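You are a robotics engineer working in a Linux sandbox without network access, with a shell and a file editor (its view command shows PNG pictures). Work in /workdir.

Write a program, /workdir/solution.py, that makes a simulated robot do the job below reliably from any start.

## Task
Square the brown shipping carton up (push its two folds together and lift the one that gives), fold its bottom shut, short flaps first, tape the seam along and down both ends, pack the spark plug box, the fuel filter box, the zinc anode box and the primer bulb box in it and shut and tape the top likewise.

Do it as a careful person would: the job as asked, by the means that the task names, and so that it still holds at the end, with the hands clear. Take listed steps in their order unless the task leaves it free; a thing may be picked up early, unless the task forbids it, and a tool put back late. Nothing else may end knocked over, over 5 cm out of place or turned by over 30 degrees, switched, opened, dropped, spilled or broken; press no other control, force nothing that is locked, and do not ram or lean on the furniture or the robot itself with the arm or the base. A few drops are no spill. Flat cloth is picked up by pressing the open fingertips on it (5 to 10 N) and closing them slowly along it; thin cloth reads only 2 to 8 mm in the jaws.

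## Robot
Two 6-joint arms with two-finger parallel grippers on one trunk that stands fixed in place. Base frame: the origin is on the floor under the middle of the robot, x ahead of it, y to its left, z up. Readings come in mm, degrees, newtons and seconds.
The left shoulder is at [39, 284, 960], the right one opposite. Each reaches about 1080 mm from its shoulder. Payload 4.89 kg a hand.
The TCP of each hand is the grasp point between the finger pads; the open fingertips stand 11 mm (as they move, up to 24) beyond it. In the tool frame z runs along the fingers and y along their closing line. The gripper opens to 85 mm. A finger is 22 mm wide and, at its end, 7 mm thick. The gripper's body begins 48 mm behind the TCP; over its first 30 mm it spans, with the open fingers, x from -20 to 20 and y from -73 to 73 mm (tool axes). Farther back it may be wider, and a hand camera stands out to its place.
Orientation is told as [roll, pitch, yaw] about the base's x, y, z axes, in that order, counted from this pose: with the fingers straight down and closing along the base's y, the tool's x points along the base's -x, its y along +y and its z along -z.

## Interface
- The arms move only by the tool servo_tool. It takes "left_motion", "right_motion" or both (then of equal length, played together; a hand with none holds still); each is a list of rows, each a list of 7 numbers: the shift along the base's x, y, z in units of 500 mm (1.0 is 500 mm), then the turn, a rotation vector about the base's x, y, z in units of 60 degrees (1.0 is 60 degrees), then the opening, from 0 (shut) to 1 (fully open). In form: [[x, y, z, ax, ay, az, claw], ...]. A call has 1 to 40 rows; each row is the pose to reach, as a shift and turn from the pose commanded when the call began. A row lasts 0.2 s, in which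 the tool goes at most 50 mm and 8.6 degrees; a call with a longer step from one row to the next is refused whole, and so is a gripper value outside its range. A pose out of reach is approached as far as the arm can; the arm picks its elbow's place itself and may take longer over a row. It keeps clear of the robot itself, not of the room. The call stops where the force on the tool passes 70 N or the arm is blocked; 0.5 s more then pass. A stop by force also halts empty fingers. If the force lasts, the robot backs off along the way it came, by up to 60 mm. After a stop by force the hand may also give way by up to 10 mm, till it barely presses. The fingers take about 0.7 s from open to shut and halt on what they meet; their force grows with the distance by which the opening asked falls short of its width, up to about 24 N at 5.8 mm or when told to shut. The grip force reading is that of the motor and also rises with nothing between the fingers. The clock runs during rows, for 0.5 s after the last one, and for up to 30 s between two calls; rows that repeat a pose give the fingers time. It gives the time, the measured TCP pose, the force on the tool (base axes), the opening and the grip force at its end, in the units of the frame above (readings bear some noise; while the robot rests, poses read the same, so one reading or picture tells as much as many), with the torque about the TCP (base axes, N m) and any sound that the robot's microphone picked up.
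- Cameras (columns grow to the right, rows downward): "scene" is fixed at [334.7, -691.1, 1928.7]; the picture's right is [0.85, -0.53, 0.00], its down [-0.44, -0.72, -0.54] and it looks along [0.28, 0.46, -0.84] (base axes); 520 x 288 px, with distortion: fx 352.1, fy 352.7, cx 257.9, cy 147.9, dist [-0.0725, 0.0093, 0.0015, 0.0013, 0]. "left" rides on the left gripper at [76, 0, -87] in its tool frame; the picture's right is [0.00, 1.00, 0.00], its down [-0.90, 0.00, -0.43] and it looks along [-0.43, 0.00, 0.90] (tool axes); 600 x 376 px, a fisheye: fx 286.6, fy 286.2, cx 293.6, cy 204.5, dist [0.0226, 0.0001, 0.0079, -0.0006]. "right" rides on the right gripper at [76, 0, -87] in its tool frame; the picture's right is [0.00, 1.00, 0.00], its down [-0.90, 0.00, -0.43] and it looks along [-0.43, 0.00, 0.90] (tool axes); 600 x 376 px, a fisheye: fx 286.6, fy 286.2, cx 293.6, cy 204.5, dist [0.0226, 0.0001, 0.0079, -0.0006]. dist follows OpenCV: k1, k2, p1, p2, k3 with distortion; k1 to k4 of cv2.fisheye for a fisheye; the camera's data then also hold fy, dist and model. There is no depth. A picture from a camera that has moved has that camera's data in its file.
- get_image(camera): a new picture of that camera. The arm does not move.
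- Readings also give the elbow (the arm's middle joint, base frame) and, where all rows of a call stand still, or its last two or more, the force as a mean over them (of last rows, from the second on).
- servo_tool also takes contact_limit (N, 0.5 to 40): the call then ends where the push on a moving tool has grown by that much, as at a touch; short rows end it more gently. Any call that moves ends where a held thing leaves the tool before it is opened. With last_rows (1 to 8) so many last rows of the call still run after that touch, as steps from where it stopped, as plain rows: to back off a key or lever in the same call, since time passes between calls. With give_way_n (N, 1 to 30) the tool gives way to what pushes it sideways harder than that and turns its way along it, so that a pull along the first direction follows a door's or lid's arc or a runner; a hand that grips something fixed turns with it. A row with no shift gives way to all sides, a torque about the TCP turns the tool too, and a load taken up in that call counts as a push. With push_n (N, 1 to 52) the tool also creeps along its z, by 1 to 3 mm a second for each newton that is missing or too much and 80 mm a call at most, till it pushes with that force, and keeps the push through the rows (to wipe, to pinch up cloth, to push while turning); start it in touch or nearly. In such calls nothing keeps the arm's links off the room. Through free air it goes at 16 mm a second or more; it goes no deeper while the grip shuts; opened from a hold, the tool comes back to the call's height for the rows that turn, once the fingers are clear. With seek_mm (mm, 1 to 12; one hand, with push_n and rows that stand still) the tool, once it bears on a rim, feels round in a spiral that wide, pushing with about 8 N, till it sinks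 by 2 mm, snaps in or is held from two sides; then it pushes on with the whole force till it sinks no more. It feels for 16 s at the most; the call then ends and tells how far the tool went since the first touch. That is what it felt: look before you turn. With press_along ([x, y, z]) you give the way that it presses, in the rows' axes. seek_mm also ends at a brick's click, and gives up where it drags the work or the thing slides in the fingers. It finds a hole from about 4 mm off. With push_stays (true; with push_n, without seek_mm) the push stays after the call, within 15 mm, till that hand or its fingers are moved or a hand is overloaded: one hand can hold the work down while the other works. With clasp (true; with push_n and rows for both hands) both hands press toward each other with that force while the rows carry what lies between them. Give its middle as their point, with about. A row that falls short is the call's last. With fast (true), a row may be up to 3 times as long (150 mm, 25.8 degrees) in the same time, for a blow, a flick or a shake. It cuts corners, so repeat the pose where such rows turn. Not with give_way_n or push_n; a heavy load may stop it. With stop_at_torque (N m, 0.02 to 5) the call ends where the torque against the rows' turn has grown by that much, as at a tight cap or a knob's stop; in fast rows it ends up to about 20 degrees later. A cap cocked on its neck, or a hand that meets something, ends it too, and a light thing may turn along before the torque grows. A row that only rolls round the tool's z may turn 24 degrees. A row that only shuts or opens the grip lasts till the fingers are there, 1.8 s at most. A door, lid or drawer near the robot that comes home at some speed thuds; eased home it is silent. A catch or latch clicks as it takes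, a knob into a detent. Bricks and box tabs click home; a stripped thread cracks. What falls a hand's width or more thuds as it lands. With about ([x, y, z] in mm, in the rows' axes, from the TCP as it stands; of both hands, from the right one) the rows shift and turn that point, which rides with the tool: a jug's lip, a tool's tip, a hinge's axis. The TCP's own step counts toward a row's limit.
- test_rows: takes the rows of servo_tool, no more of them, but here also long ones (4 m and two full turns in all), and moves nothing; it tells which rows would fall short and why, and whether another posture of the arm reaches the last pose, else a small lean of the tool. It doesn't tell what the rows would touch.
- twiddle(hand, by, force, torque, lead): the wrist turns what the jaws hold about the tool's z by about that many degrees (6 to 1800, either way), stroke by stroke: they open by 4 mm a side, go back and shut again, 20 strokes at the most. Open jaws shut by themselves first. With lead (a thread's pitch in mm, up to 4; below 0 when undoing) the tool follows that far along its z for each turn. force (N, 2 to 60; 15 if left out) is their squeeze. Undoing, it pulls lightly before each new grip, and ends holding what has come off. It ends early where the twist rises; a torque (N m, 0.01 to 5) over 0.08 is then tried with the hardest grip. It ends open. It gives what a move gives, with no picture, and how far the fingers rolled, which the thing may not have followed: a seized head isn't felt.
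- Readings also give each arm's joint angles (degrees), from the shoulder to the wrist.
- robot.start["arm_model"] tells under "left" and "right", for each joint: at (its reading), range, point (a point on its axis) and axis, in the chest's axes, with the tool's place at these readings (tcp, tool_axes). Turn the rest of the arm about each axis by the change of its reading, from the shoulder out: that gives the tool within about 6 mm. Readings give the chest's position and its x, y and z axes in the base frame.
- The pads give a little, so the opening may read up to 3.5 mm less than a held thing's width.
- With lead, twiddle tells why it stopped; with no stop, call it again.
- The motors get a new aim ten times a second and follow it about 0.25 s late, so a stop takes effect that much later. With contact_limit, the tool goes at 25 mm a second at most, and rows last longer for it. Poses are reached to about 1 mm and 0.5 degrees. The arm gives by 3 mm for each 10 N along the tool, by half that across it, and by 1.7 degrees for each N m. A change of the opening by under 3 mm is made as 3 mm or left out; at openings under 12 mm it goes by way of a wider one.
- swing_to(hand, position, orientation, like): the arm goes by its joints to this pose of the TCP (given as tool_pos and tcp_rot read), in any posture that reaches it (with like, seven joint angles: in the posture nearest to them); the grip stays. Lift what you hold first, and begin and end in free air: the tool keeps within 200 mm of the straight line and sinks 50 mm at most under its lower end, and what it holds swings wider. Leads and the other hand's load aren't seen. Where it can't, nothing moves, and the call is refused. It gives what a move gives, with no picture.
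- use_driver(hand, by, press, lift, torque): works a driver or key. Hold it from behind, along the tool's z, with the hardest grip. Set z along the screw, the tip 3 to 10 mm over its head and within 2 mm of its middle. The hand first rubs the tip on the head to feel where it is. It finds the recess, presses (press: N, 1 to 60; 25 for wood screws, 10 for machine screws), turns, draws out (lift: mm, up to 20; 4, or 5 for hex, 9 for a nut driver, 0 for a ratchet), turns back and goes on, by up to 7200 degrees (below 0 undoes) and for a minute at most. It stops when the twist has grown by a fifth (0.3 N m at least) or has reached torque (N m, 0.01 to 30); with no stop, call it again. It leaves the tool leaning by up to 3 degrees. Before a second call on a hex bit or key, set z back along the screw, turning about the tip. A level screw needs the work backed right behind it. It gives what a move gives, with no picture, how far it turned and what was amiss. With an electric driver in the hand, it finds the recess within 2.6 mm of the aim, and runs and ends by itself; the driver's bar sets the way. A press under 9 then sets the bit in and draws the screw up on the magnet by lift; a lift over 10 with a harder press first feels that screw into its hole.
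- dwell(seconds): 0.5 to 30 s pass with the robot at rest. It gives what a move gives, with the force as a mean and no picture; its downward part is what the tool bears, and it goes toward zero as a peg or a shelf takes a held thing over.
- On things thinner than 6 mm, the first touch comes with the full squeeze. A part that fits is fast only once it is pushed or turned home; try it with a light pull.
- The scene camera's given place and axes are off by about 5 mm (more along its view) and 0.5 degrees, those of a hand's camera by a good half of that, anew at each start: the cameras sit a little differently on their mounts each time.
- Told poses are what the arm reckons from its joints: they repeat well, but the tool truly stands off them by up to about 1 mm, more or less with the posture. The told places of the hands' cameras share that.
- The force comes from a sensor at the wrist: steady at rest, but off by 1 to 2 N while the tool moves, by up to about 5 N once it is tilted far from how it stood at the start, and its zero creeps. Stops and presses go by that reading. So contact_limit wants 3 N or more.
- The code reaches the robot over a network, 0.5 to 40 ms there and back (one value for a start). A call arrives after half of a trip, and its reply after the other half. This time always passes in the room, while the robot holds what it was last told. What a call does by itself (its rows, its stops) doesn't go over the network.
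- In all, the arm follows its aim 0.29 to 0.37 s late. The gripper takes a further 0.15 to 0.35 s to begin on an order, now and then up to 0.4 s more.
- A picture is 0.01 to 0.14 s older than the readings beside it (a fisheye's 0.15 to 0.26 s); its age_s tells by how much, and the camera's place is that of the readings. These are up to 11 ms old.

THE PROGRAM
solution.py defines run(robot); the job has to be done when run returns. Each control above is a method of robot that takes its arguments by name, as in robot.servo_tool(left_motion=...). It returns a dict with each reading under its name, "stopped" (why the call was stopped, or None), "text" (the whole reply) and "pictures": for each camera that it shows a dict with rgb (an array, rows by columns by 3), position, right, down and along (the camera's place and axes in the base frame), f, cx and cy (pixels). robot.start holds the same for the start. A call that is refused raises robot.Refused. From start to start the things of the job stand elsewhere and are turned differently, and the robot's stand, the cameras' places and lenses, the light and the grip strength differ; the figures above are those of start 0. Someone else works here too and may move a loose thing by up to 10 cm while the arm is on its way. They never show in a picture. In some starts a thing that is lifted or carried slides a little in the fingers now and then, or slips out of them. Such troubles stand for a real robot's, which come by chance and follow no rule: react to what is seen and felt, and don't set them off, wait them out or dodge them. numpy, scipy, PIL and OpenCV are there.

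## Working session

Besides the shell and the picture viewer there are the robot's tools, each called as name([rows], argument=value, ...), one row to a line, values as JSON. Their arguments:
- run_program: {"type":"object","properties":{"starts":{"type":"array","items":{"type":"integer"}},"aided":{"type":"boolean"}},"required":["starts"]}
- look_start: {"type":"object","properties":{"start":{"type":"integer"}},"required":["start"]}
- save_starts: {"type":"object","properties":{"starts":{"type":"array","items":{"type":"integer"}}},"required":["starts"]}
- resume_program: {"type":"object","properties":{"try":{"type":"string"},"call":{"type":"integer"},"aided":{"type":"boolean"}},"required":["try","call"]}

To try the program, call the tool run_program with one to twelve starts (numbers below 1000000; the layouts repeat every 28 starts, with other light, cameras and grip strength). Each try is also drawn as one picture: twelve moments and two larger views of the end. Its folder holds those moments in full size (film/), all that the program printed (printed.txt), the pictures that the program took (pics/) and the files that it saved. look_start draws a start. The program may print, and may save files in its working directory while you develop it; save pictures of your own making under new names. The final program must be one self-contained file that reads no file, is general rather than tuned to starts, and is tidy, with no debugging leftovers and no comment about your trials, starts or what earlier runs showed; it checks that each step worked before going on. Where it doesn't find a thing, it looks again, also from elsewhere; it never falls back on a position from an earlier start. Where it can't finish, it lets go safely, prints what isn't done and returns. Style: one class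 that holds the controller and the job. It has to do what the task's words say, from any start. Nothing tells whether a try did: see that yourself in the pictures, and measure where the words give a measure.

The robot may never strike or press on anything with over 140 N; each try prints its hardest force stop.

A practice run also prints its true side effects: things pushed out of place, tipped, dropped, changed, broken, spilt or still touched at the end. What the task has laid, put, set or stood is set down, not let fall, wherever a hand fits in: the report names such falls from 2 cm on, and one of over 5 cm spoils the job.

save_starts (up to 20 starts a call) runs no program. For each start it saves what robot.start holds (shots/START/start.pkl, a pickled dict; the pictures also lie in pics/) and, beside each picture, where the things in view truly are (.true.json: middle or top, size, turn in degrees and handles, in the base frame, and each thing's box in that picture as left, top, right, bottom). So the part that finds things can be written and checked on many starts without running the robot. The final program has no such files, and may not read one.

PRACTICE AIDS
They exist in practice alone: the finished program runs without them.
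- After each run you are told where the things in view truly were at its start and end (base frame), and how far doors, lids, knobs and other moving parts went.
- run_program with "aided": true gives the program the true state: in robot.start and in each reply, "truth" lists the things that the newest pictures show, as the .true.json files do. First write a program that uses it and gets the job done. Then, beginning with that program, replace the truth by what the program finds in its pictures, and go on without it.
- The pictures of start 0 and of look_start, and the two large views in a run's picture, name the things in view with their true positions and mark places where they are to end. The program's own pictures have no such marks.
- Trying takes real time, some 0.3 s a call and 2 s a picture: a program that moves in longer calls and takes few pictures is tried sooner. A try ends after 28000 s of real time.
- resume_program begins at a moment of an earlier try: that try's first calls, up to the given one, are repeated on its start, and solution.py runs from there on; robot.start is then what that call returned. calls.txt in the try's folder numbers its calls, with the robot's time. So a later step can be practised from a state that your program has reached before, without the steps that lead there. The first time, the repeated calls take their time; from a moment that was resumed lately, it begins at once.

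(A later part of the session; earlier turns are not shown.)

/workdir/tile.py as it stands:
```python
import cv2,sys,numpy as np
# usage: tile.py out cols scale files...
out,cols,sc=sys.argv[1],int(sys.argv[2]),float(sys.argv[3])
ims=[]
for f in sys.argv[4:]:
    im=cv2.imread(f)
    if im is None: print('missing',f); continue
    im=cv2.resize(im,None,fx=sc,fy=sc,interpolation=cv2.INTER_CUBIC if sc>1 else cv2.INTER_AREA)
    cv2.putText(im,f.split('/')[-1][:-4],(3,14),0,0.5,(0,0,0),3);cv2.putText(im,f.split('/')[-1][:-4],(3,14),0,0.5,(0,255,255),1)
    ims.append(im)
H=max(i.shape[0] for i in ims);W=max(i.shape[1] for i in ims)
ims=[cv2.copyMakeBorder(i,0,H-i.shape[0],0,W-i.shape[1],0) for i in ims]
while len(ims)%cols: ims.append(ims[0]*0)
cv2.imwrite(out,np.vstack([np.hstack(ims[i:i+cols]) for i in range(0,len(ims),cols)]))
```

```bash
cd /workdir && cat base.py && cat c.py && cat e1.py
```

```text
import numpy as np, cv2, json, pickle
from scipy.spatial.transform import Rotation as Rot
np.set_printoptions(precision=1, suppress=True, linewidth=200)
R0=np.diag([-1.,1.,-1.])
def rot(axis,deg):
    a=np.array(axis,float); return Rot.from_rotvec(a/np.linalg.norm(a)*np.radians(deg)).as_matrix()
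def rpy(r,p,y): return Rot.from_euler('xyz',[r,p,y],degrees=True).as_matrix()@R0
def torpy(R): return Rot.from_matrix(R@R0.T).as_euler('xyz',degrees=True)
def V(*a): return np.array(a,float)
def unit(v): return np.array(v,float)/np.linalg.norm(v)
def frame(z,x):
    z=unit(z); x=np.array(x,float); x=unit(x-z*(x@z)); return np.column_stack([x,np.cross(z,x),z])
class B:
    def __init__(s,robot):
        s.r=robot; s.last=robot.start; s.cmd={}; s.claw={}; s.truth={}; s.n=0
        for h in ('left','right'):
            s.cmd[h]=s.pose(h); s.claw[h]=min(1,s.last[h+'_grip_width']/85)
        s.note(robot.start)
    def note(s,o):
        s.last={**s.last,**o}
        t=o.get('truth')
        if t:
            for x in (t['things'] if isinstance(t,dict) else t): s.truth[x['name']]=x
        return o
    def pose(s,h): return V(*s.last[h+'_tool_pos']), rpy(*s.last[h+'_tcp_rot'])
    def force(s,h): return V(*s.last[h+'_ft_force'])
    def show(s,tag=''):
        o=s.last
        print(tag,'t',o['time'],'stop',o.get('stopped'))
        for h in ('left','right'):
            print('   ',h[0],o[h+'_tool_pos'],o[h+'_tcp_rot'],'F',o[h+'_ft_force'],'M',o[h+'_moment'],'g',o[h+'_grip_width'],o[h+'_gripper_force'],'q',[int(a) for a in o[h+'_joint angles']])
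    def play(s,paths,**kw):
        n=max(len(p) for p in paths.values())
        paths={h:list(p)+[p[-1]]*(n-len(p)) for h,p in paths.items()}
        for i in range(0,n,40):
            a={}
            for h,p in paths.items():
                p0,r0=s.cmd[h]
                a[h+'_motion']=[[*((q-p0)/500).tolist(),*(Rot.from_matrix(R@r0.T).as_rotvec(degrees=True)/60).tolist(),float(c)] for q,R,c in p[i:i+40]]
            o=s.note(s.r.servo_tool(**a,**kw)); short=False
            for h,p in paths.items():
                q,R,c=p[i:i+40][-1]; s.claw[h]=c
                s.cmd[h]=s.pose(h) if o['stopped'] else (q,R)
                if not o['stopped'] and np.linalg.norm(s.pose(h)[0]-q)>12+0.6*np.linalg.norm(s.force(h)):
                    print('SHORT',h,q,s.pose(h)[0]); s.cmd[h]=s.pose(h); short=True
            extra=[l for l in o['text'].split('\n') if not l.startswith(('time','left','right','chest','stopped in row'))]
            if extra: print('   NOTE',extra)
            if short: break
            if o['stopped']:
                
                if 'as much as was asked' not in o['stopped']: print('STOPPED',o['stopped'][:150])
                break
        return o
    def go(s,left=None,right=None,step=40,turn=8,hold=0,**kw):
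        goals={h:g for h,g in (('left',left),('right',right)) if g is not None}
        n=1; G={}
        for h,g in goals.items():
            g=list(g)+[None]*(3-len(g))
            p=s.cmd[h][0] if g[0] is None else np.array(g[0],float); R=s.cmd[h][1] if g[1] is None else g[1]; c=s.claw[h] if g[2] is None else g[2]
            rv=Rot.from_matrix(R@s.cmd[h][1].T).as_rotvec()
            n=max(n,int(np.ceil(np.linalg.norm(p-s.cmd[h][0])/step)),int(np.ceil(np.degrees(np.linalg.norm(rv))/turn)))
            G[h]=(p,rv,c)
        P={}
        for h,(p,rv,c) in G.items():
            p0,r0=s.cmd[h]
            P[h]=[(p0+(p-p0)*k/n,Rot.from_rotvec(rv*k/n).as_matrix()@r0,c) for k in range(1,n+1)]
            P[h]+=[P[h][-1]]*hold
        return s.play(P,**kw)
    def mv(s,h,p=None,R=None,c=None,**kw): return s.go(**{h:(p,R,c)},**kw)
    def pic(s,cam,name=None):
        o=s.note(s.r.get_image(camera=cam)); p=o['pictures'][cam]
        if name:
            cv2.imwrite(name+'.png',p['rgb'][:,:,::-1]); pickle.dump(p,open(name+'.pkl','wb'))
        return p
    def tr(s,sub=''):
        for n,t in s.truth.items():
            if sub in n: print('  T',n.replace('brown shipping ',''),{k:v for k,v in t.items() if k not in('name','box','moves')})
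    def ang(s):
        g=lambda n: f"{s.truth['brown shipping carton '+n]['now']:.0f}" if 'brown shipping carton '+n in s.truth else '-'
        return 'W '+g('left wall')+' B(l,r,f,b) '+','.join(g(a+' bottom flap') for a in('left','right','front','back'))+' T '+','.join(g(a+' top flap') for a in('left','right','front','back'))
    def st(s,tag='',hs='LR'):
        o=s.last; c=s.truth.get('brown shipping carton',{})
        f=lambda v,k=0: ','.join(f'{a:.{k}f}' for a in v)
        print(tag,*[f"{h[0].upper()} {f(o[h+'_tool_pos'])} F {f(o[h+'_ft_force'],1)}" for h in('left','right') if h[0].upper() in hs],'|',f(c.get('centre',[])),c.get('yaw'),c.get('tilt'),s.ang())
ez=V(0,0,1); SG={'left':1,'right':-1}
def ax(az): return rot(ez,az)@V(1,0,0)
def claspose(c,a,d,sg,off,gam=50):
    g=np.radians(gam)
    z=-sg*a*np.cos(g)+d*np.sin(g); x=sg*a*np.sin(g)+d*np.cos(g)
    return c+sg*a*(112.5+off)-19*z+11*x,frame(z,x)
def both(b,c,az,el,off,claw=0.65):
    a=ax(az); d=ax(az-90)*np.cos(np.radians(el))-ez*np.sin(np.radians(el))
    return {h:(*claspose(c,a,d,sg,off),claw) for h,sg in SG.items()}
def sweep(b,keys,**kw):
    P={'left':[],'right':[]}
    for k0,k1 in zip(keys,keys[1:]):
        n=int(np.ceil(max(np.linalg.norm(k1[0]-k0[0])/20,abs(k1[1]-k0[1])/5,abs(k1[2]-k0[2])/6,abs(k1[3]-k0[3])/6,1)))
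        for i in range(1,n+1):
            g=both(b,*[u+(v-u)*i/n for u,v in zip(k0,k1)])
            for h in P: P[h].append(g[h])
    return b.play(P,**kw)
def T(b,n): return b.truth['brown shipping carton '+n]
def rim(b,end):
    f,k=V(*T(b,f'front {end} flap')['pivot']),V(*T(b,f'back {end} flap')['pivot'])
    a=V(*T(b,f'front {end} flap')['axis']); az=np.degrees(np.arctan2(a[1],a[0]))%180
    return (f+k)/2,az
def carry(b,c0,az0,c1,az1,roll,el=42,lift=900):
    up=V(0,0,130)
    b.go(**both(b,c0+up,az0,el,35)); b.go(**both(b,c0,az0,el,35))
    sweep(b,[(c0,az0,el,35),(c0,az0,el,-4),(c0,az0,el,-4),(c0,az0,el,-4)]); b.st('clasp')
    h0=V(*c0[:2],lift); h1=V(*c1[:2],lift)
    sweep(b,[(c0,az0,el,-4),(h0,az0,el,-4),(h1,az1,el+roll,-4),(c1+ez*8,az1,el+roll,-4)]); b.st('over'); b.pic('scene','c%d'%b.n); b.n+=1
    b.go(**both(b,c1-ez*12,az1,el+roll,-4),contact_limit=3,step=4); b.st('down')
    c=c1.copy(); c[2]+=b.pose('left')[0][2]-both(b,c1,az1,el+roll,-4)['left'][0][2]; print('set at',c)
    sweep(b,[(c,az1,el+roll,-4),(c,az1,el+roll,30),(c+up,az1,el+roll,40)]); b.pic('scene','c%d'%b.n); b.n+=1; b.st('free')
def reach(c): return 11+(np.sqrt(57**2-(c*42.5-4.5)**2)-42.5)*0.86
def tip(p,R,c): return (p-R[:,2]*reach(c),R,c)
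def fold(b,c,az,zr,skip=0):
    a=ax(az); s=ax(az+90); P=lambda u,v,z: V(c[0],c[1],zr+z)+a*u+s*v
    Rr=frame(-ez,s); le=np.radians(35); Rl=frame(-ez*np.cos(le)-a*np.sin(le),a)
    def L(u,v,z,cl=0): return tip(P(u,v,z),Rl,cl)
    def R(u,v,z,cl): return tip(P(u,v,z),Rr,cl)
    def arc(t,r,pad):
        t=np.radians(t); return r*np.sin(t)-pad*np.cos(t), r*np.cos(t)+pad*np.sin(t)
    if not skip: shorts(b,L,R,arc)
    longs(b,L,R,arc,P,a,s,zr)
def shorts(b,L,R,arc):
    b.go(left=L(135,0,110,.5),right=R(-125+42.5,0,110,1))
    b.go(left=L(135,0,45,.5),right=R(-125+42.5,0,45,1))
    for ts in (range(-5,40,6),range(40,70,6),range(70,95,6)):
        Ls=[];Rs=[]
        for t in ts:
            d,h=arc(t,44,3.5+7); Ls.append(L(110-d,0,h-3.5,.5))
            d,h=arc(min(t,88),46,3.5); Rs.append(R(-110+d+42.5,0,h-3.5,1))
        b.play({'left':Ls,'right':Rs}); b.st('shorts')
    b.pic('scene','f0')
    b.go(right=R(0,0,3,1),step=8); b.st('slid'); b.go(right=R(0,0,-8,1),step=4,hold=2); b.st('both')
def longs(b,L,R,arc,P,a,s,zr):
    def pin(t,back=0,cl=0,dz=0):
        t=np.radians(t); r=ez*np.cos(t)+s*np.sin(t); n=s*np.cos(t)-ez*np.sin(t); le=np.radians(48)
        Q=frame(-r*np.cos(le)-a*np.sin(le),a)
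        return (P(90,-75,dz)+r*58-n*1.7-Q[:,2]*back,Q,cl)
    b.go(left=L(90,0,110,.5)); b.go(left=pin(0,75,.5)); b.go(left=pin(0,0,.5),step=20); b.mv('left',c=0,hold=2); b.st('pinched'); print(b.last['left_grip_width'])
    b.play({'left':[pin(0,dz=-2),pin(0,dz=-3)]+[pin(t,dz=-3) for t in range(4,21,4)]}); b.st('pf20')
    b.play({'left':[pin(t,dz=-3) for t in range(25,46,5)]}); b.st('pf45'); b.pic('scene','f1')
    b.go(right=R(0,5,75,1)); b.st('right up')
    b.play({'left':[pin(t,dz=-2) for t in range(50,61,5)]}); b.st('pf60')
    def Rp(t): d,h=arc(t,48,3.5); return R(-20,-75+d-11,h,1)
    b.go(right=(Rp(60)[0]+ez*45,)); b.go(right=Rp(60),step=15); b.st('on flap')
    b.go(left=pin(60,0,.3),hold=1); b.go(left=pin(60,70,.3)); b.st('released')
    b.play({'right':[Rp(t) for t in range(65,86,5)]}); b.st('r85')
    b.mv('right',*Rp(100),contact_limit=5,step=3); p,Q=b.pose('right'); z0=p[2]-11-zr; b.mv('right',p-ez*6); b.st('held1'); print('top',z0); b.pic('scene','f2')
    o=.58; half=o*42.5
    def Lp(t): d,h=arc(t,48,3.5); return L(60,75-d-half,h+6.3,o)
    b.go(left=L(110,60,120,o)); b.go(left=(Lp(-10)[0]+ez*60,)); b.go(left=Lp(-10))
    b.play({'left':[Lp(t) for t in range(-5,31,5)]}); b.st('l30')
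    b.play({'left':[Lp(t) for t in range(35,86,5)]}); b.st('l85')
    b.mv('left',*L(60,2,-5,o),contact_limit=5,step=3); p,Q=b.pose('left'); b.mv('left',p-ez*4); b.st('held2')
    b.go(right=R(-20,-38,120,1)); b.pic('scene','f4'); b.st('alone')
class Gun:
    def __init__(s,b,be=48.6,g=(-54.3,-18,3.5)):
        s.b=b; be=np.radians(be); u,v,w=np.eye(3)
        s.Rrel=frame(u*np.sin(be)-w*np.cos(be),u*np.cos(be)+w*np.sin(be)).T; s.prel=s.Rrel@(ROLLER-V(*g))
    def at(s,roller,ph,az):
        t=np.radians(ph); m=ax(az); u=-ez*np.cos(t)+m*np.sin(t); v=-ez*np.sin(t)-m*np.cos(t)
        R=np.column_stack([u,v,np.cross(u,v)])@s.Rrel.T
        return (roller-R@s.prel,R,0)
    def roller(s):
        p,R=s.b.pose('right'); return p+R@s.prel
def pickgun(b,gc,yaw):
    G=rot(ez,yaw); u,v,w=G.T; be=np.radians(45); g=gc+G@V(-55,-18,0)
    Rg=frame(u*np.sin(be)-w*np.cos(be),u*np.cos(be)+w*np.sin(be))
    b.mv('right',V(680,-450,1080)); b.mv('right',R=rpy(0,0,-60)); b.mv('right',g+ez*90,Rg,0.6); b.mv('right',g,hold=1); b.mv('right',c=0,hold=3)
    b.mv('right',g+ez*80,step=15)
    b.mv('right',V(620,-480,1080),rpy(0,0,-160))
    for a in (-80,0,60): b.mv('right',V(620,-480,1080),rpy(0,0,a))
def calib(b):
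    from scipy.optimize import least_squares
    b.pic('right'); p,R=b.pose('right'); t=b.truth['red tape gun']
    def f(x):
        g=Gun(b,x[0],(x[1],-18,x[2])); G=R@g.Rrel; o=p-G@V(x[1],-18,x[2])
        return np.r_[o-t['centre'],o+G@V(-93.5,-18,0)-t['handles'][0],3*(np.degrees(np.arccos(G[2,2]))-t['tilt'])]
    x=least_squares(f,[45,-55,0]).x; print('calib',x); return Gun(b,x[0],(x[1],-18,x[2]))
def run(robot):
    b=B(robot); b.claw['right']=0; b.claw['left']=.58
    c,az=V(761,-167,920.5),134.6; a=ax(az); s=ax(az+90); P=lambda u,z: c+a*u+ez*z
    p,Q=b.pose('left'); b.mv('left',p-ez*2); g=calib(b)
    def rep(tag):
        r=g.roller()-c; F=b.force('right')-f0; print(tag,V(r@a,r@s,r[2]),'F',V(F@a,F@s,F[2]),end=' '); b.st('','L')
    b.mv('right',*g.at(P(-145,-50),30,az),hold=2); f0=b.force('right')
    for u in (-120,-114): b.mv('right',*g.at(P(u,-50),30,az),hold=8,step=5); rep('press')
    b.mv('right',*g.at(P(-114,-20),30,az),step=4); rep('up')
    b.mv('right',*g.at(P(-150,-10),30,az),step=6,hold=2); rep('off'); b.pic('right','t0'); b.pic('scene','t1')
    b.mv('right',*g.at(P(-140,40),10,az),step=10); rep('over')
    for k,ph in enumerate((0,-35,35)):
        b.mv('right',*g.at(P(-80,25),ph,az),hold=2); f0=b.force('right')
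        b.mv('right',*g.at(P(-80,3),ph,az),step=5,hold=5); rep('top%d'%ph)
        b.mv('right',*g.at(P(-45,3),ph,az),step=5); rep('fwd')
        b.mv('right',*g.at(P(-45,35),ph,az),step=6,hold=2); rep('lift'); b.pic('left','u%d'%k)
    b.mv('right',*g.at(P(-60,100),0,az),step=10); rep('lift');b.pic('left','u3');b.pic('scene','u4')
```

```bash
cd /workdir && cat kin.py cam.py show.sh; ls runs; ls
```

```text
class Arm:
    """Forward and inverse kinematics from the start's arm model."""
    def __init__(s,start,h):
        m=start['arm_model'][h]; idx=[0,1,3,4,5,6]
        C=np.array(start['chest axes'],float).T; c=V(*start['chest position'])
        s.q0=V(*m['at'])[idx]; s.lim=np.array(m['range'],float)[idx]
        s.pt=np.array(m['point'],float)[idx]@C.T+c
        s.ax=np.array([unit(a) for a in np.array(m['axis'],float)[idx]@C.T])
        s.tcp=C@V(*m['tcp'])+c; s.R=Rot.from_matrix(C@np.array(m['tool_axes'],float).T).as_matrix()
    def fk(s,q):
        Rs=Rot.from_rotvec(s.ax*np.radians(q-s.q0)[:,None]).as_matrix()
        R=np.eye(3); t=np.zeros(3); P=[];A=[]
        for k in range(6):
            P.append(R@s.pt[k]+t); A.append(R@s.ax[k])
            t=t+R@(s.pt[k]-Rs[k]@s.pt[k]); R=R@Rs[k]
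        return R@s.tcp+t,R@s.R,np.array(P),np.array(A)
    def ik(s,p,R,q,it=30):
        q=np.array(q,float)
        for _ in range(it):
            x,Q,P,A=s.fk(q)
            e=np.r_[p-x,300*Rot.from_matrix(R@Q.T).as_rotvec()]
            if np.linalg.norm(e)<0.3: return q,True
            J=np.vstack([np.cross(A,x-P).T,300*A.T])
            d=np.degrees(np.linalg.solve(J.T@J+25*np.eye(6),J.T@e))
            q=np.clip(q+d*min(1,20/np.abs(d).max()),s.lim[:,0],s.lim[:,1])
        return q,False
    def track(s,q,p,R,step=40,turn=10):
        x,Q,_,_=s.fk(q); rv=Rot.from_matrix(R@Q.T).as_rotvec()
        n=max(1,int(np.ceil(max(np.linalg.norm(p-x)/step,np.degrees(np.linalg.norm(rv))/turn))))
        for k in range(1,n+1):
            q,ok=s.ik(x+(p-x)*k/n,Rot.from_rotvec(rv*k/n).as_matrix()@Q,q)
            if not ok: return q,False
        return q,True
CAMP=V(76,0,-87); CAMR=np.array([[0,1,0],[-.9026,0,-.4304],[-.4304,0,.9026]]).T
def lookat(target,az,el,dist,spin=0):
    along=V(np.cos(np.radians(el))*np.cos(np.radians(az)),np.cos(np.radians(el))*np.sin(np.radians(az)),-np.sin(np.radians(el)))
    right=V(-np.sin(np.radians(az)),np.cos(np.radians(az)),0)
    right=rot(along,spin)@right
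    Rc=np.column_stack([right,np.cross(along,right),along]); R=Rot.from_matrix(Rc@CAMR.T).as_matrix()
    return np.array(target,float)-along*dist-R@CAMP,R
ROLLER=V(141,-50,0)
class Cam:
    def __init__(s,p):
        s.rgb=p['rgb']; s.pos=V(*p['position']); s.R=np.array([p['right'],p['down'],p['along']],float)
        s.f=V(p['f'],p.get('fy',p['f'])); s.c=V(p['cx'],p['cy']); s.k=V(*p['dist']); s.fish=p['model']=='fisheye'
        s.K=np.array([[s.f[0],0,s.c[0]],[0,s.f[1],s.c[1]],[0,0,1]])
    def px(s,P):
        X=(np.asarray(P,float)-s.pos)@s.R.T; k=s.k
        if s.fish:
            r=np.hypot(X[...,0],X[...,1])+1e-9; t=np.arctan2(r,X[...,2]); t2=t*t
            d=t*(1+t2*(k[0]+t2*(k[1]+t2*(k[2]+t2*k[3]))))
            return X[...,:2]*(d/r)[...,None]*s.f+s.c
        x=X[...,0]/X[...,2]; y=X[...,1]/X[...,2]; r2=np.minimum(x*x+y*y,2); g=1+r2*(k[0]+r2*(k[1]+r2*k[4]))
        return np.stack([x*g+2*k[2]*x*y+k[3]*(r2+2*x*x),y*g+k[2]*(r2+2*y*y)+2*k[3]*x*y],-1)*s.f+s.c
    def ray(s,uv):
        uv=np.asarray(uv,float); a=uv.reshape(-1,1,2)
        n=(cv2.fisheye.undistortPoints(a,s.K,s.k) if s.fish else cv2.undistortPoints(a,s.K,s.k)).reshape(-1,2)
        d=np.c_[n,np.ones(len(n))]@s.R
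        return (d/np.linalg.norm(d,axis=1)[:,None]).reshape(uv.shape[:-1]+(3,))
    def hit(s,uv,z):
        d=s.ray(uv); return s.pos+d*((z-s.pos[2])/d[...,2])[...,None]
    def ortho(s,o,ex,ey,nx,ny,res=1):
        g=np.asarray(o,float)+np.arange(nx)[None,:,None]*res*np.asarray(ex,float)+np.arange(ny)[:,None,None]*res*np.asarray(ey,float)
        m=s.px(g).astype(np.float32)
        return cv2.remap(s.rgb,m[...,0],m[...,1],cv2.INTER_CUBIC)
#!/bin/bash
# show.sh cols scale files...
d=$(ls -d /workdir/runs/* | tail -1); cd $d; echo $d; date; c=$1; s=$2; shift; shift; python3 /workdir/tile.py /workdir/v/t.png $c $s $@
002_start1
004_start0
005_start20
006_start20
007_start20
008_start20
009_start20
010_start20
011_start20
012_start20
013_start20
014_start20
015_start20
016_start20
017_start20
018_start20
019_start20
020_start20
021_start20
022_start20
023_start20
base.py
c.py
cam.py
e1.py
kin.py
lib.py
mont.py
pics
runs
shots
show.sh
solution.py
start0
t1.py
tile.py
v
```

resume_program(try="runs/023_start20", call=105, aided=true)

```text
start 20: the program ran to its end; ended at 222 s after 28 calls; force stops 0; side effects: kit carton back bottom is still touched; kit carton front bottom is still touched; kit tape gun is still touched; picture: runs/024_start20/film.png
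truly, at the start (base frame, mm): brown shipping carton middle [775.0, -45.0, 742.0], turned -90.0 degrees; spark plug box middle [653.0, 298.0, 754.0], turned 78.0 degrees; brown shipping carton inside top [730.0, -45.0, 818.0], turned -90.0 degrees; fuel filter box middle [782.0, 233.0, 760.0], turned -82.0 degrees; zinc anode box middle [946.0, 152.0, 755.0], turned -36.0 degrees; primer bulb box middle [643.0, 135.0, 761.0], turned 31.0 degrees; brown shipping carton back bottom flap middle [686.0, -195.0, 751.0], turned to 0.0 degrees (shut 90.0, open 0.0); brown shipping carton back wall middle [775.0, -195.0, 751.0], turned to 178.0 degrees (shut 90.0, open 0.0); brown shipping carton front bottom flap middle [686.0, -45.0, 742.0], turned to 0.0 degrees (shut 90.0, open 0.0); brown shipping carton left bottom flap middle [690.0, -10.0, 748.0], turned to 0.0 degrees (shut 90.0, open 0.0); brown shipping carton back top flap middle [864.0, -195.0, 751.0], turned to 0.0 degrees (shut 90.0, open 0.0); brown shipping carton left wall middle [775.0, -10.0, 748.0], turned to 2.0 degrees (shut 90.0, open 0.0); red tape gun middle [794.0, -456.0, 769.0], turned 10.0 degrees; brown shipping carton front top flap middle [864.0, -45.0, 742.0], turned to 0.0 degrees (shut 90.0, open 0.0); brown shipping carton left top flap middle [860.0, -10.0, 748.0], turned to 0.0 degrees (shut 90.0, open 0.0)
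truly, at the end (base frame, mm): brown shipping carton middle [706.0, -221.0, 866.0], turned -46.0 degrees; spark plug box middle [653.0, 298.0, 754.0], turned 78.0 degrees; brown shipping carton inside top [761.0, -167.0, 911.0], turned -46.0 degrees; fuel filter box middle [782.0, 233.0, 760.0], turned -82.0 degrees; zinc anode box middle [946.0, 152.0, 755.0], turned -36.0 degrees; primer bulb box middle [643.0, 135.0, 761.0], turned 31.0 degrees; brown shipping carton left bottom flap middle [710.0, -115.0, 913.0], turned to 90.0 degrees (shut 90.0, open 0.0); brown shipping carton front bottom flap middle [734.0, -194.0, 917.0], turned to 90.3 degrees (shut 90.0, open 0.0); red tape gun middle [836.0, -245.0, 1162.0], turned -142.0 degrees; brown shipping carton left wall middle [683.0, -87.0, 866.0], turned to 90.0 degrees (shut 90.0, open 0.0); brown shipping carton back bottom flap middle [789.0, -140.0, 917.0], turned to 90.3 degrees (shut 90.0, open 0.0); brown shipping carton back wall middle [816.0, -113.0, 866.0], turned to 90.0 degrees (shut 90.0, open 0.0); brown shipping carton right bottom flap middle [813.0, -220.0, 913.0], turned to 90.0 degrees (shut 90.0, open 0.0); brown shipping carton left top flap middle [683.0, -87.0, 781.0], turned to 0.0 degrees (shut 90.0, open 0.0); brown shipping carton front top flap middle [707.0, -221.0, 778.0], turned to 0.6 degrees (shut 90.0, open 0.0); brown shipping carton right wall middle [840.0, -247.0, 866.0], turned to 90.0 degrees (shut 90.0, open 0.0)
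truly, parts that move: brown shipping carton back bottom flap turns from 90 (shut) to 0 (open) degrees: 0 at the start, 0 to 90.3 on the way, 90.3 at the end; brown shipping carton back wall turns from 90 (shut) to 0 (open) degrees: 178 at the start, 90 to 178 on the way, 90 at the end; brown shipping carton front bottom flap turns from 90 (shut) to 0 (open) degrees: 0 at the start, 0 to 90.3 on the way, 90.3 at the end; brown shipping carton left bottom flap turns from 90 (shut) to 0 (open) degrees: 0 at the start, 0 to 90 on the way, 90 at the end; brown shipping carton back top flap turns from 90 (shut) to 0 (open) degrees: 0 at the start, 0 to 0 on the way, 0 at the end; brown shipping carton left wall turns from 90 (shut) to 0 (open) degrees: 2 at the start, 2 to 90 on the way, 90 at the end; brown shipping carton front top flap turns from 90 (shut) to 0 (open) degrees: 0 at the start, 0 to 0.7 on the way, 0.6 at the end; brown shipping carton left top flap turns from 90 (shut) to 0 (open) degrees: 0 at the start, 0 to 0 on the way, 0 at the end
calib [ 45.8 -54.7   0.6]
   NOTE ['heard: rip']
press [-126.2   -0.4  -52.7] F [-5.7 -0.4  0.8]  L 708,-122,941 F -1.1,3.1,15.5 | 706,-221,866 -46.0 90 W 90 B(l,r,f,b) 90,90,90,90 T 0,0,1,-
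press [-124.8   -0.9  -54. ] F [-8.8 -0.7  0.2]  L 708,-122,941 F -1.4,3.4,15.7 | 706,-221,866 -46.0 90 W 90 B(l,r,f,b) 90,90,90,90 T 0,0,1,-
   NOTE ['heard: rip']
up [-124.     0.3  -25.2] F [-8.3 -0.3 -0.5]  L 708,-122,941 F -1.1,3.4,15.4 | 706,-221,866 -46.0 90 W 90 B(l,r,f,b) 90,90,90,90 T 0,0,1,-
off [-149.4    0.5   -9.9] F [ 0.1 -0.1  0.5]  L 708,-122,941 F -1.2,2.9,15.3 | 706,-221,866 -46.0 90 W 90 B(l,r,f,b) 90,90,90,90 T 0,0,1,-
over [-138.5   -0.7   39.7] F [ 0.  -0.7 -0.2]  L 708,-122,941 F -1.0,2.9,15.5 | 706,-221,866 -46.0 90 W 90 B(l,r,f,b) 90,90,90,90 T 0,0,1,-
   NOTE ['heard: snap, rip']
top0 [-80.4  -0.6  10.4] F [-0.6  0.6 14.6]  L 708,-122,941 F -0.1,2.0,14.8 | 706,-221,866 -46.0 90 W 90 B(l,r,f,b) 90,90,90,90 T 0,0,1,-
   NOTE ['heard: rip']
fwd [-46.   -0.5  10.7] F [-1.3  0.1 13.8]  L 708,-122,941 F -0.1,2.4,14.9 | 706,-221,866 -46.0 90 W 90 B(l,r,f,b) 90,90,90,90 T 0,0,1,-
lift [-44.4  -0.3  35.8] F [ 0.7  0.  -0.8]  L 708,-122,941 F -1.0,2.5,15.5 | 706,-221,866 -46.0 90 W 90 B(l,r,f,b) 90,90,90,90 T 0,0,1,-
   NOTE ['heard: rip']
top-35 [-82.9  -0.5  10.5] F [ 1.3 -0.6  9.6]  L 708,-122,941 F 0.0,2.1,15.0 | 706,-221,866 -46.0 90 W 90 B(l,r,f,b) 90,90,90,90 T 0,0,1,-
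   NOTE ['heard: rip']
fwd [-50.1   0.2  10.6] F [-1.2 -0.5  7.9]  L 708,-122,941 F -0.2,1.9,14.9 | 706,-221,866 -46.0 90 W 90 B(l,r,f,b) 90,90,90,90 T 0,0,1,-
lift [-43.6   0.4  34.7] F [-0.3 -0.1  0. ]  L 708,-122,941 F -0.6,2.4,15.4 | 706,-221,866 -46.0 90 W 90 B(l,r,f,b) 90,90,90,90 T 0,0,1,-
   NOTE ['heard: rip']
   NOTE ['heard: rip']
top35 [-75.7  -0.7   9.1] F [-0.8 -1.2  7.6]  L 708,-122,941 F 0.0,1.3,15.2 | 706,-221,866 -46.0 90 W 90 B(l,r,f,b) 90,90,90,90 T 0,0,1,-
   NOTE ['heard: rip']
fwd [-42.4  -0.5   9.1] F [-1.1 -0.1  7.1]  L 708,-122,941 F 0.3,1.2,15.3 | 706,-221,866 -46.0 90 W 90 B(l,r,f,b) 90,90,90,90 T 0,0,1,-
lift [-45.7   0.2  35.1] F [-0.1  0.4  0.6]  L 708,-122,941 F -0.4,1.7,15.6 | 706,-221,866 -46.0 90 W 90 B(l,r,f,b) 90,90,90,90 T 0,0,1,-
   NOTE ['heard: snap']
lift [-59.6   0.1 100. ] F [0.4 0.1 0.6]  L 708,-122,941 F 0.3,1.4,15.2 | 706,-221,866 -46.0 90 W 90 B(l,r,f,b) 90,90,90,90 T 0,0,1,-
```

```bash
cd /workdir && ./show.sh 2 1.3 t0.png u0.png u1.png u2.png u3.png u4.png; tail -32 runs/024_start20/calls.txt | cut -c1-200
```

```text
/workdir/runs/024_start20
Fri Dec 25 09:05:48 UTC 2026
102 166.6 s servo_tool
103 168.8 s servo_tool
104 171.6 s servo_tool
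105 173.3 s servo_tool
106 174.1 s servo_tool
107 174.2 s get_image
108 175.7 s servo_tool
109 179.2 s servo_tool
110 181.8 s servo_tool
111 184.1 s servo_tool
112 186.5 s servo_tool
113 186.5 s get_image
114 186.6 s get_image
115 189.6 s servo_tool
116 191.2 s servo_tool
117 193.9 s servo_tool
118 195.9 s servo_tool
119 199.1 s servo_tool
120 199.1 s get_image
121 201.2 s servo_tool
122 203.8 s servo_tool
123 206.1 s servo_tool
124 208.3 s servo_tool
125 208.3 s get_image
126 211.2 s servo_tool
127 213.9 s servo_tool
128 215.9 s servo_tool
129 218.2 s servo_tool
130 218.2 s get_image
131 221.9 s servo_tool
132 221.9 s get_image
133 221.9 s get_image
```

View /workdir/v/t.png

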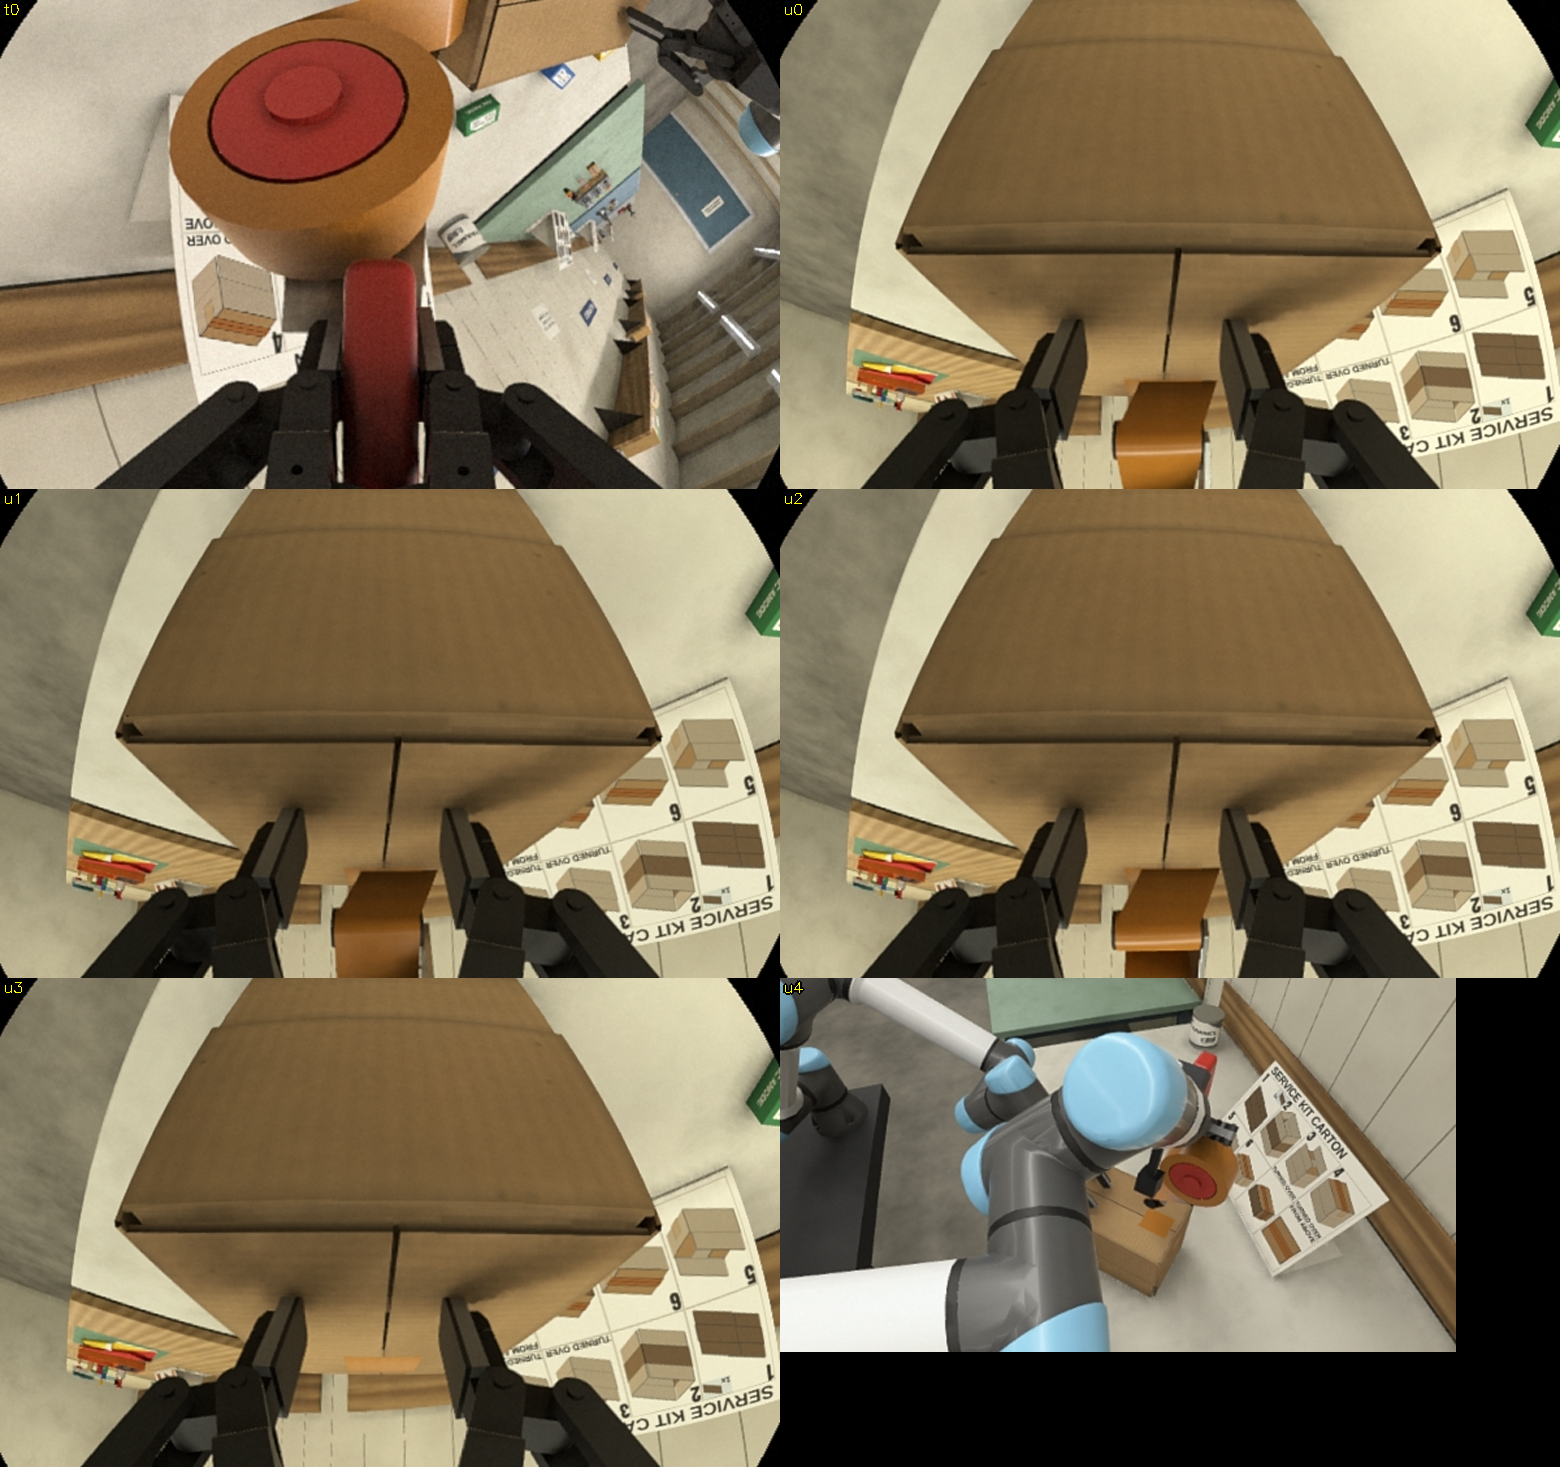

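```bash
cd /workdir && ls runs/024_start20/film runs/024_start20; python3 -c "
from PIL import Image
im=Image.open('runs/024_start20/film.png'); print(im.size)
a=Image.open('runs/024_start20/u4.png').crop((210,110,360,260)).resize((750,750),Image.LANCZOS)
b=Image.open('runs/024_start20/t1.png').crop((210,110,360,260)).resize((750,750),Image.LANCZOS)
c=Image.new('RGB',(1500,750)); c.paste(b,(0,0)); c.paste(a,(750,0)); c.save('v/t.png')"
```

```text
runs/024_start20:
calls.txt
film
film.png
pics
printed.txt
solution.py
t0.pkl
t0.png
t1.pkl
t1.png
u0.pkl
u0.png
u1.pkl
u1.png
u2.pkl
u2.png
u3.pkl
u3.png
u4.pkl
u4.png

runs/024_start20/film:
00_140s.png
01_148s.png
02_156s.png
03_167s.png
04_176s.png
05_187s.png
06_187s.png
07_187s.png
08_199s.png
09_211s.png
10_222s.png
11_222s.png
(1280, 1000)
```

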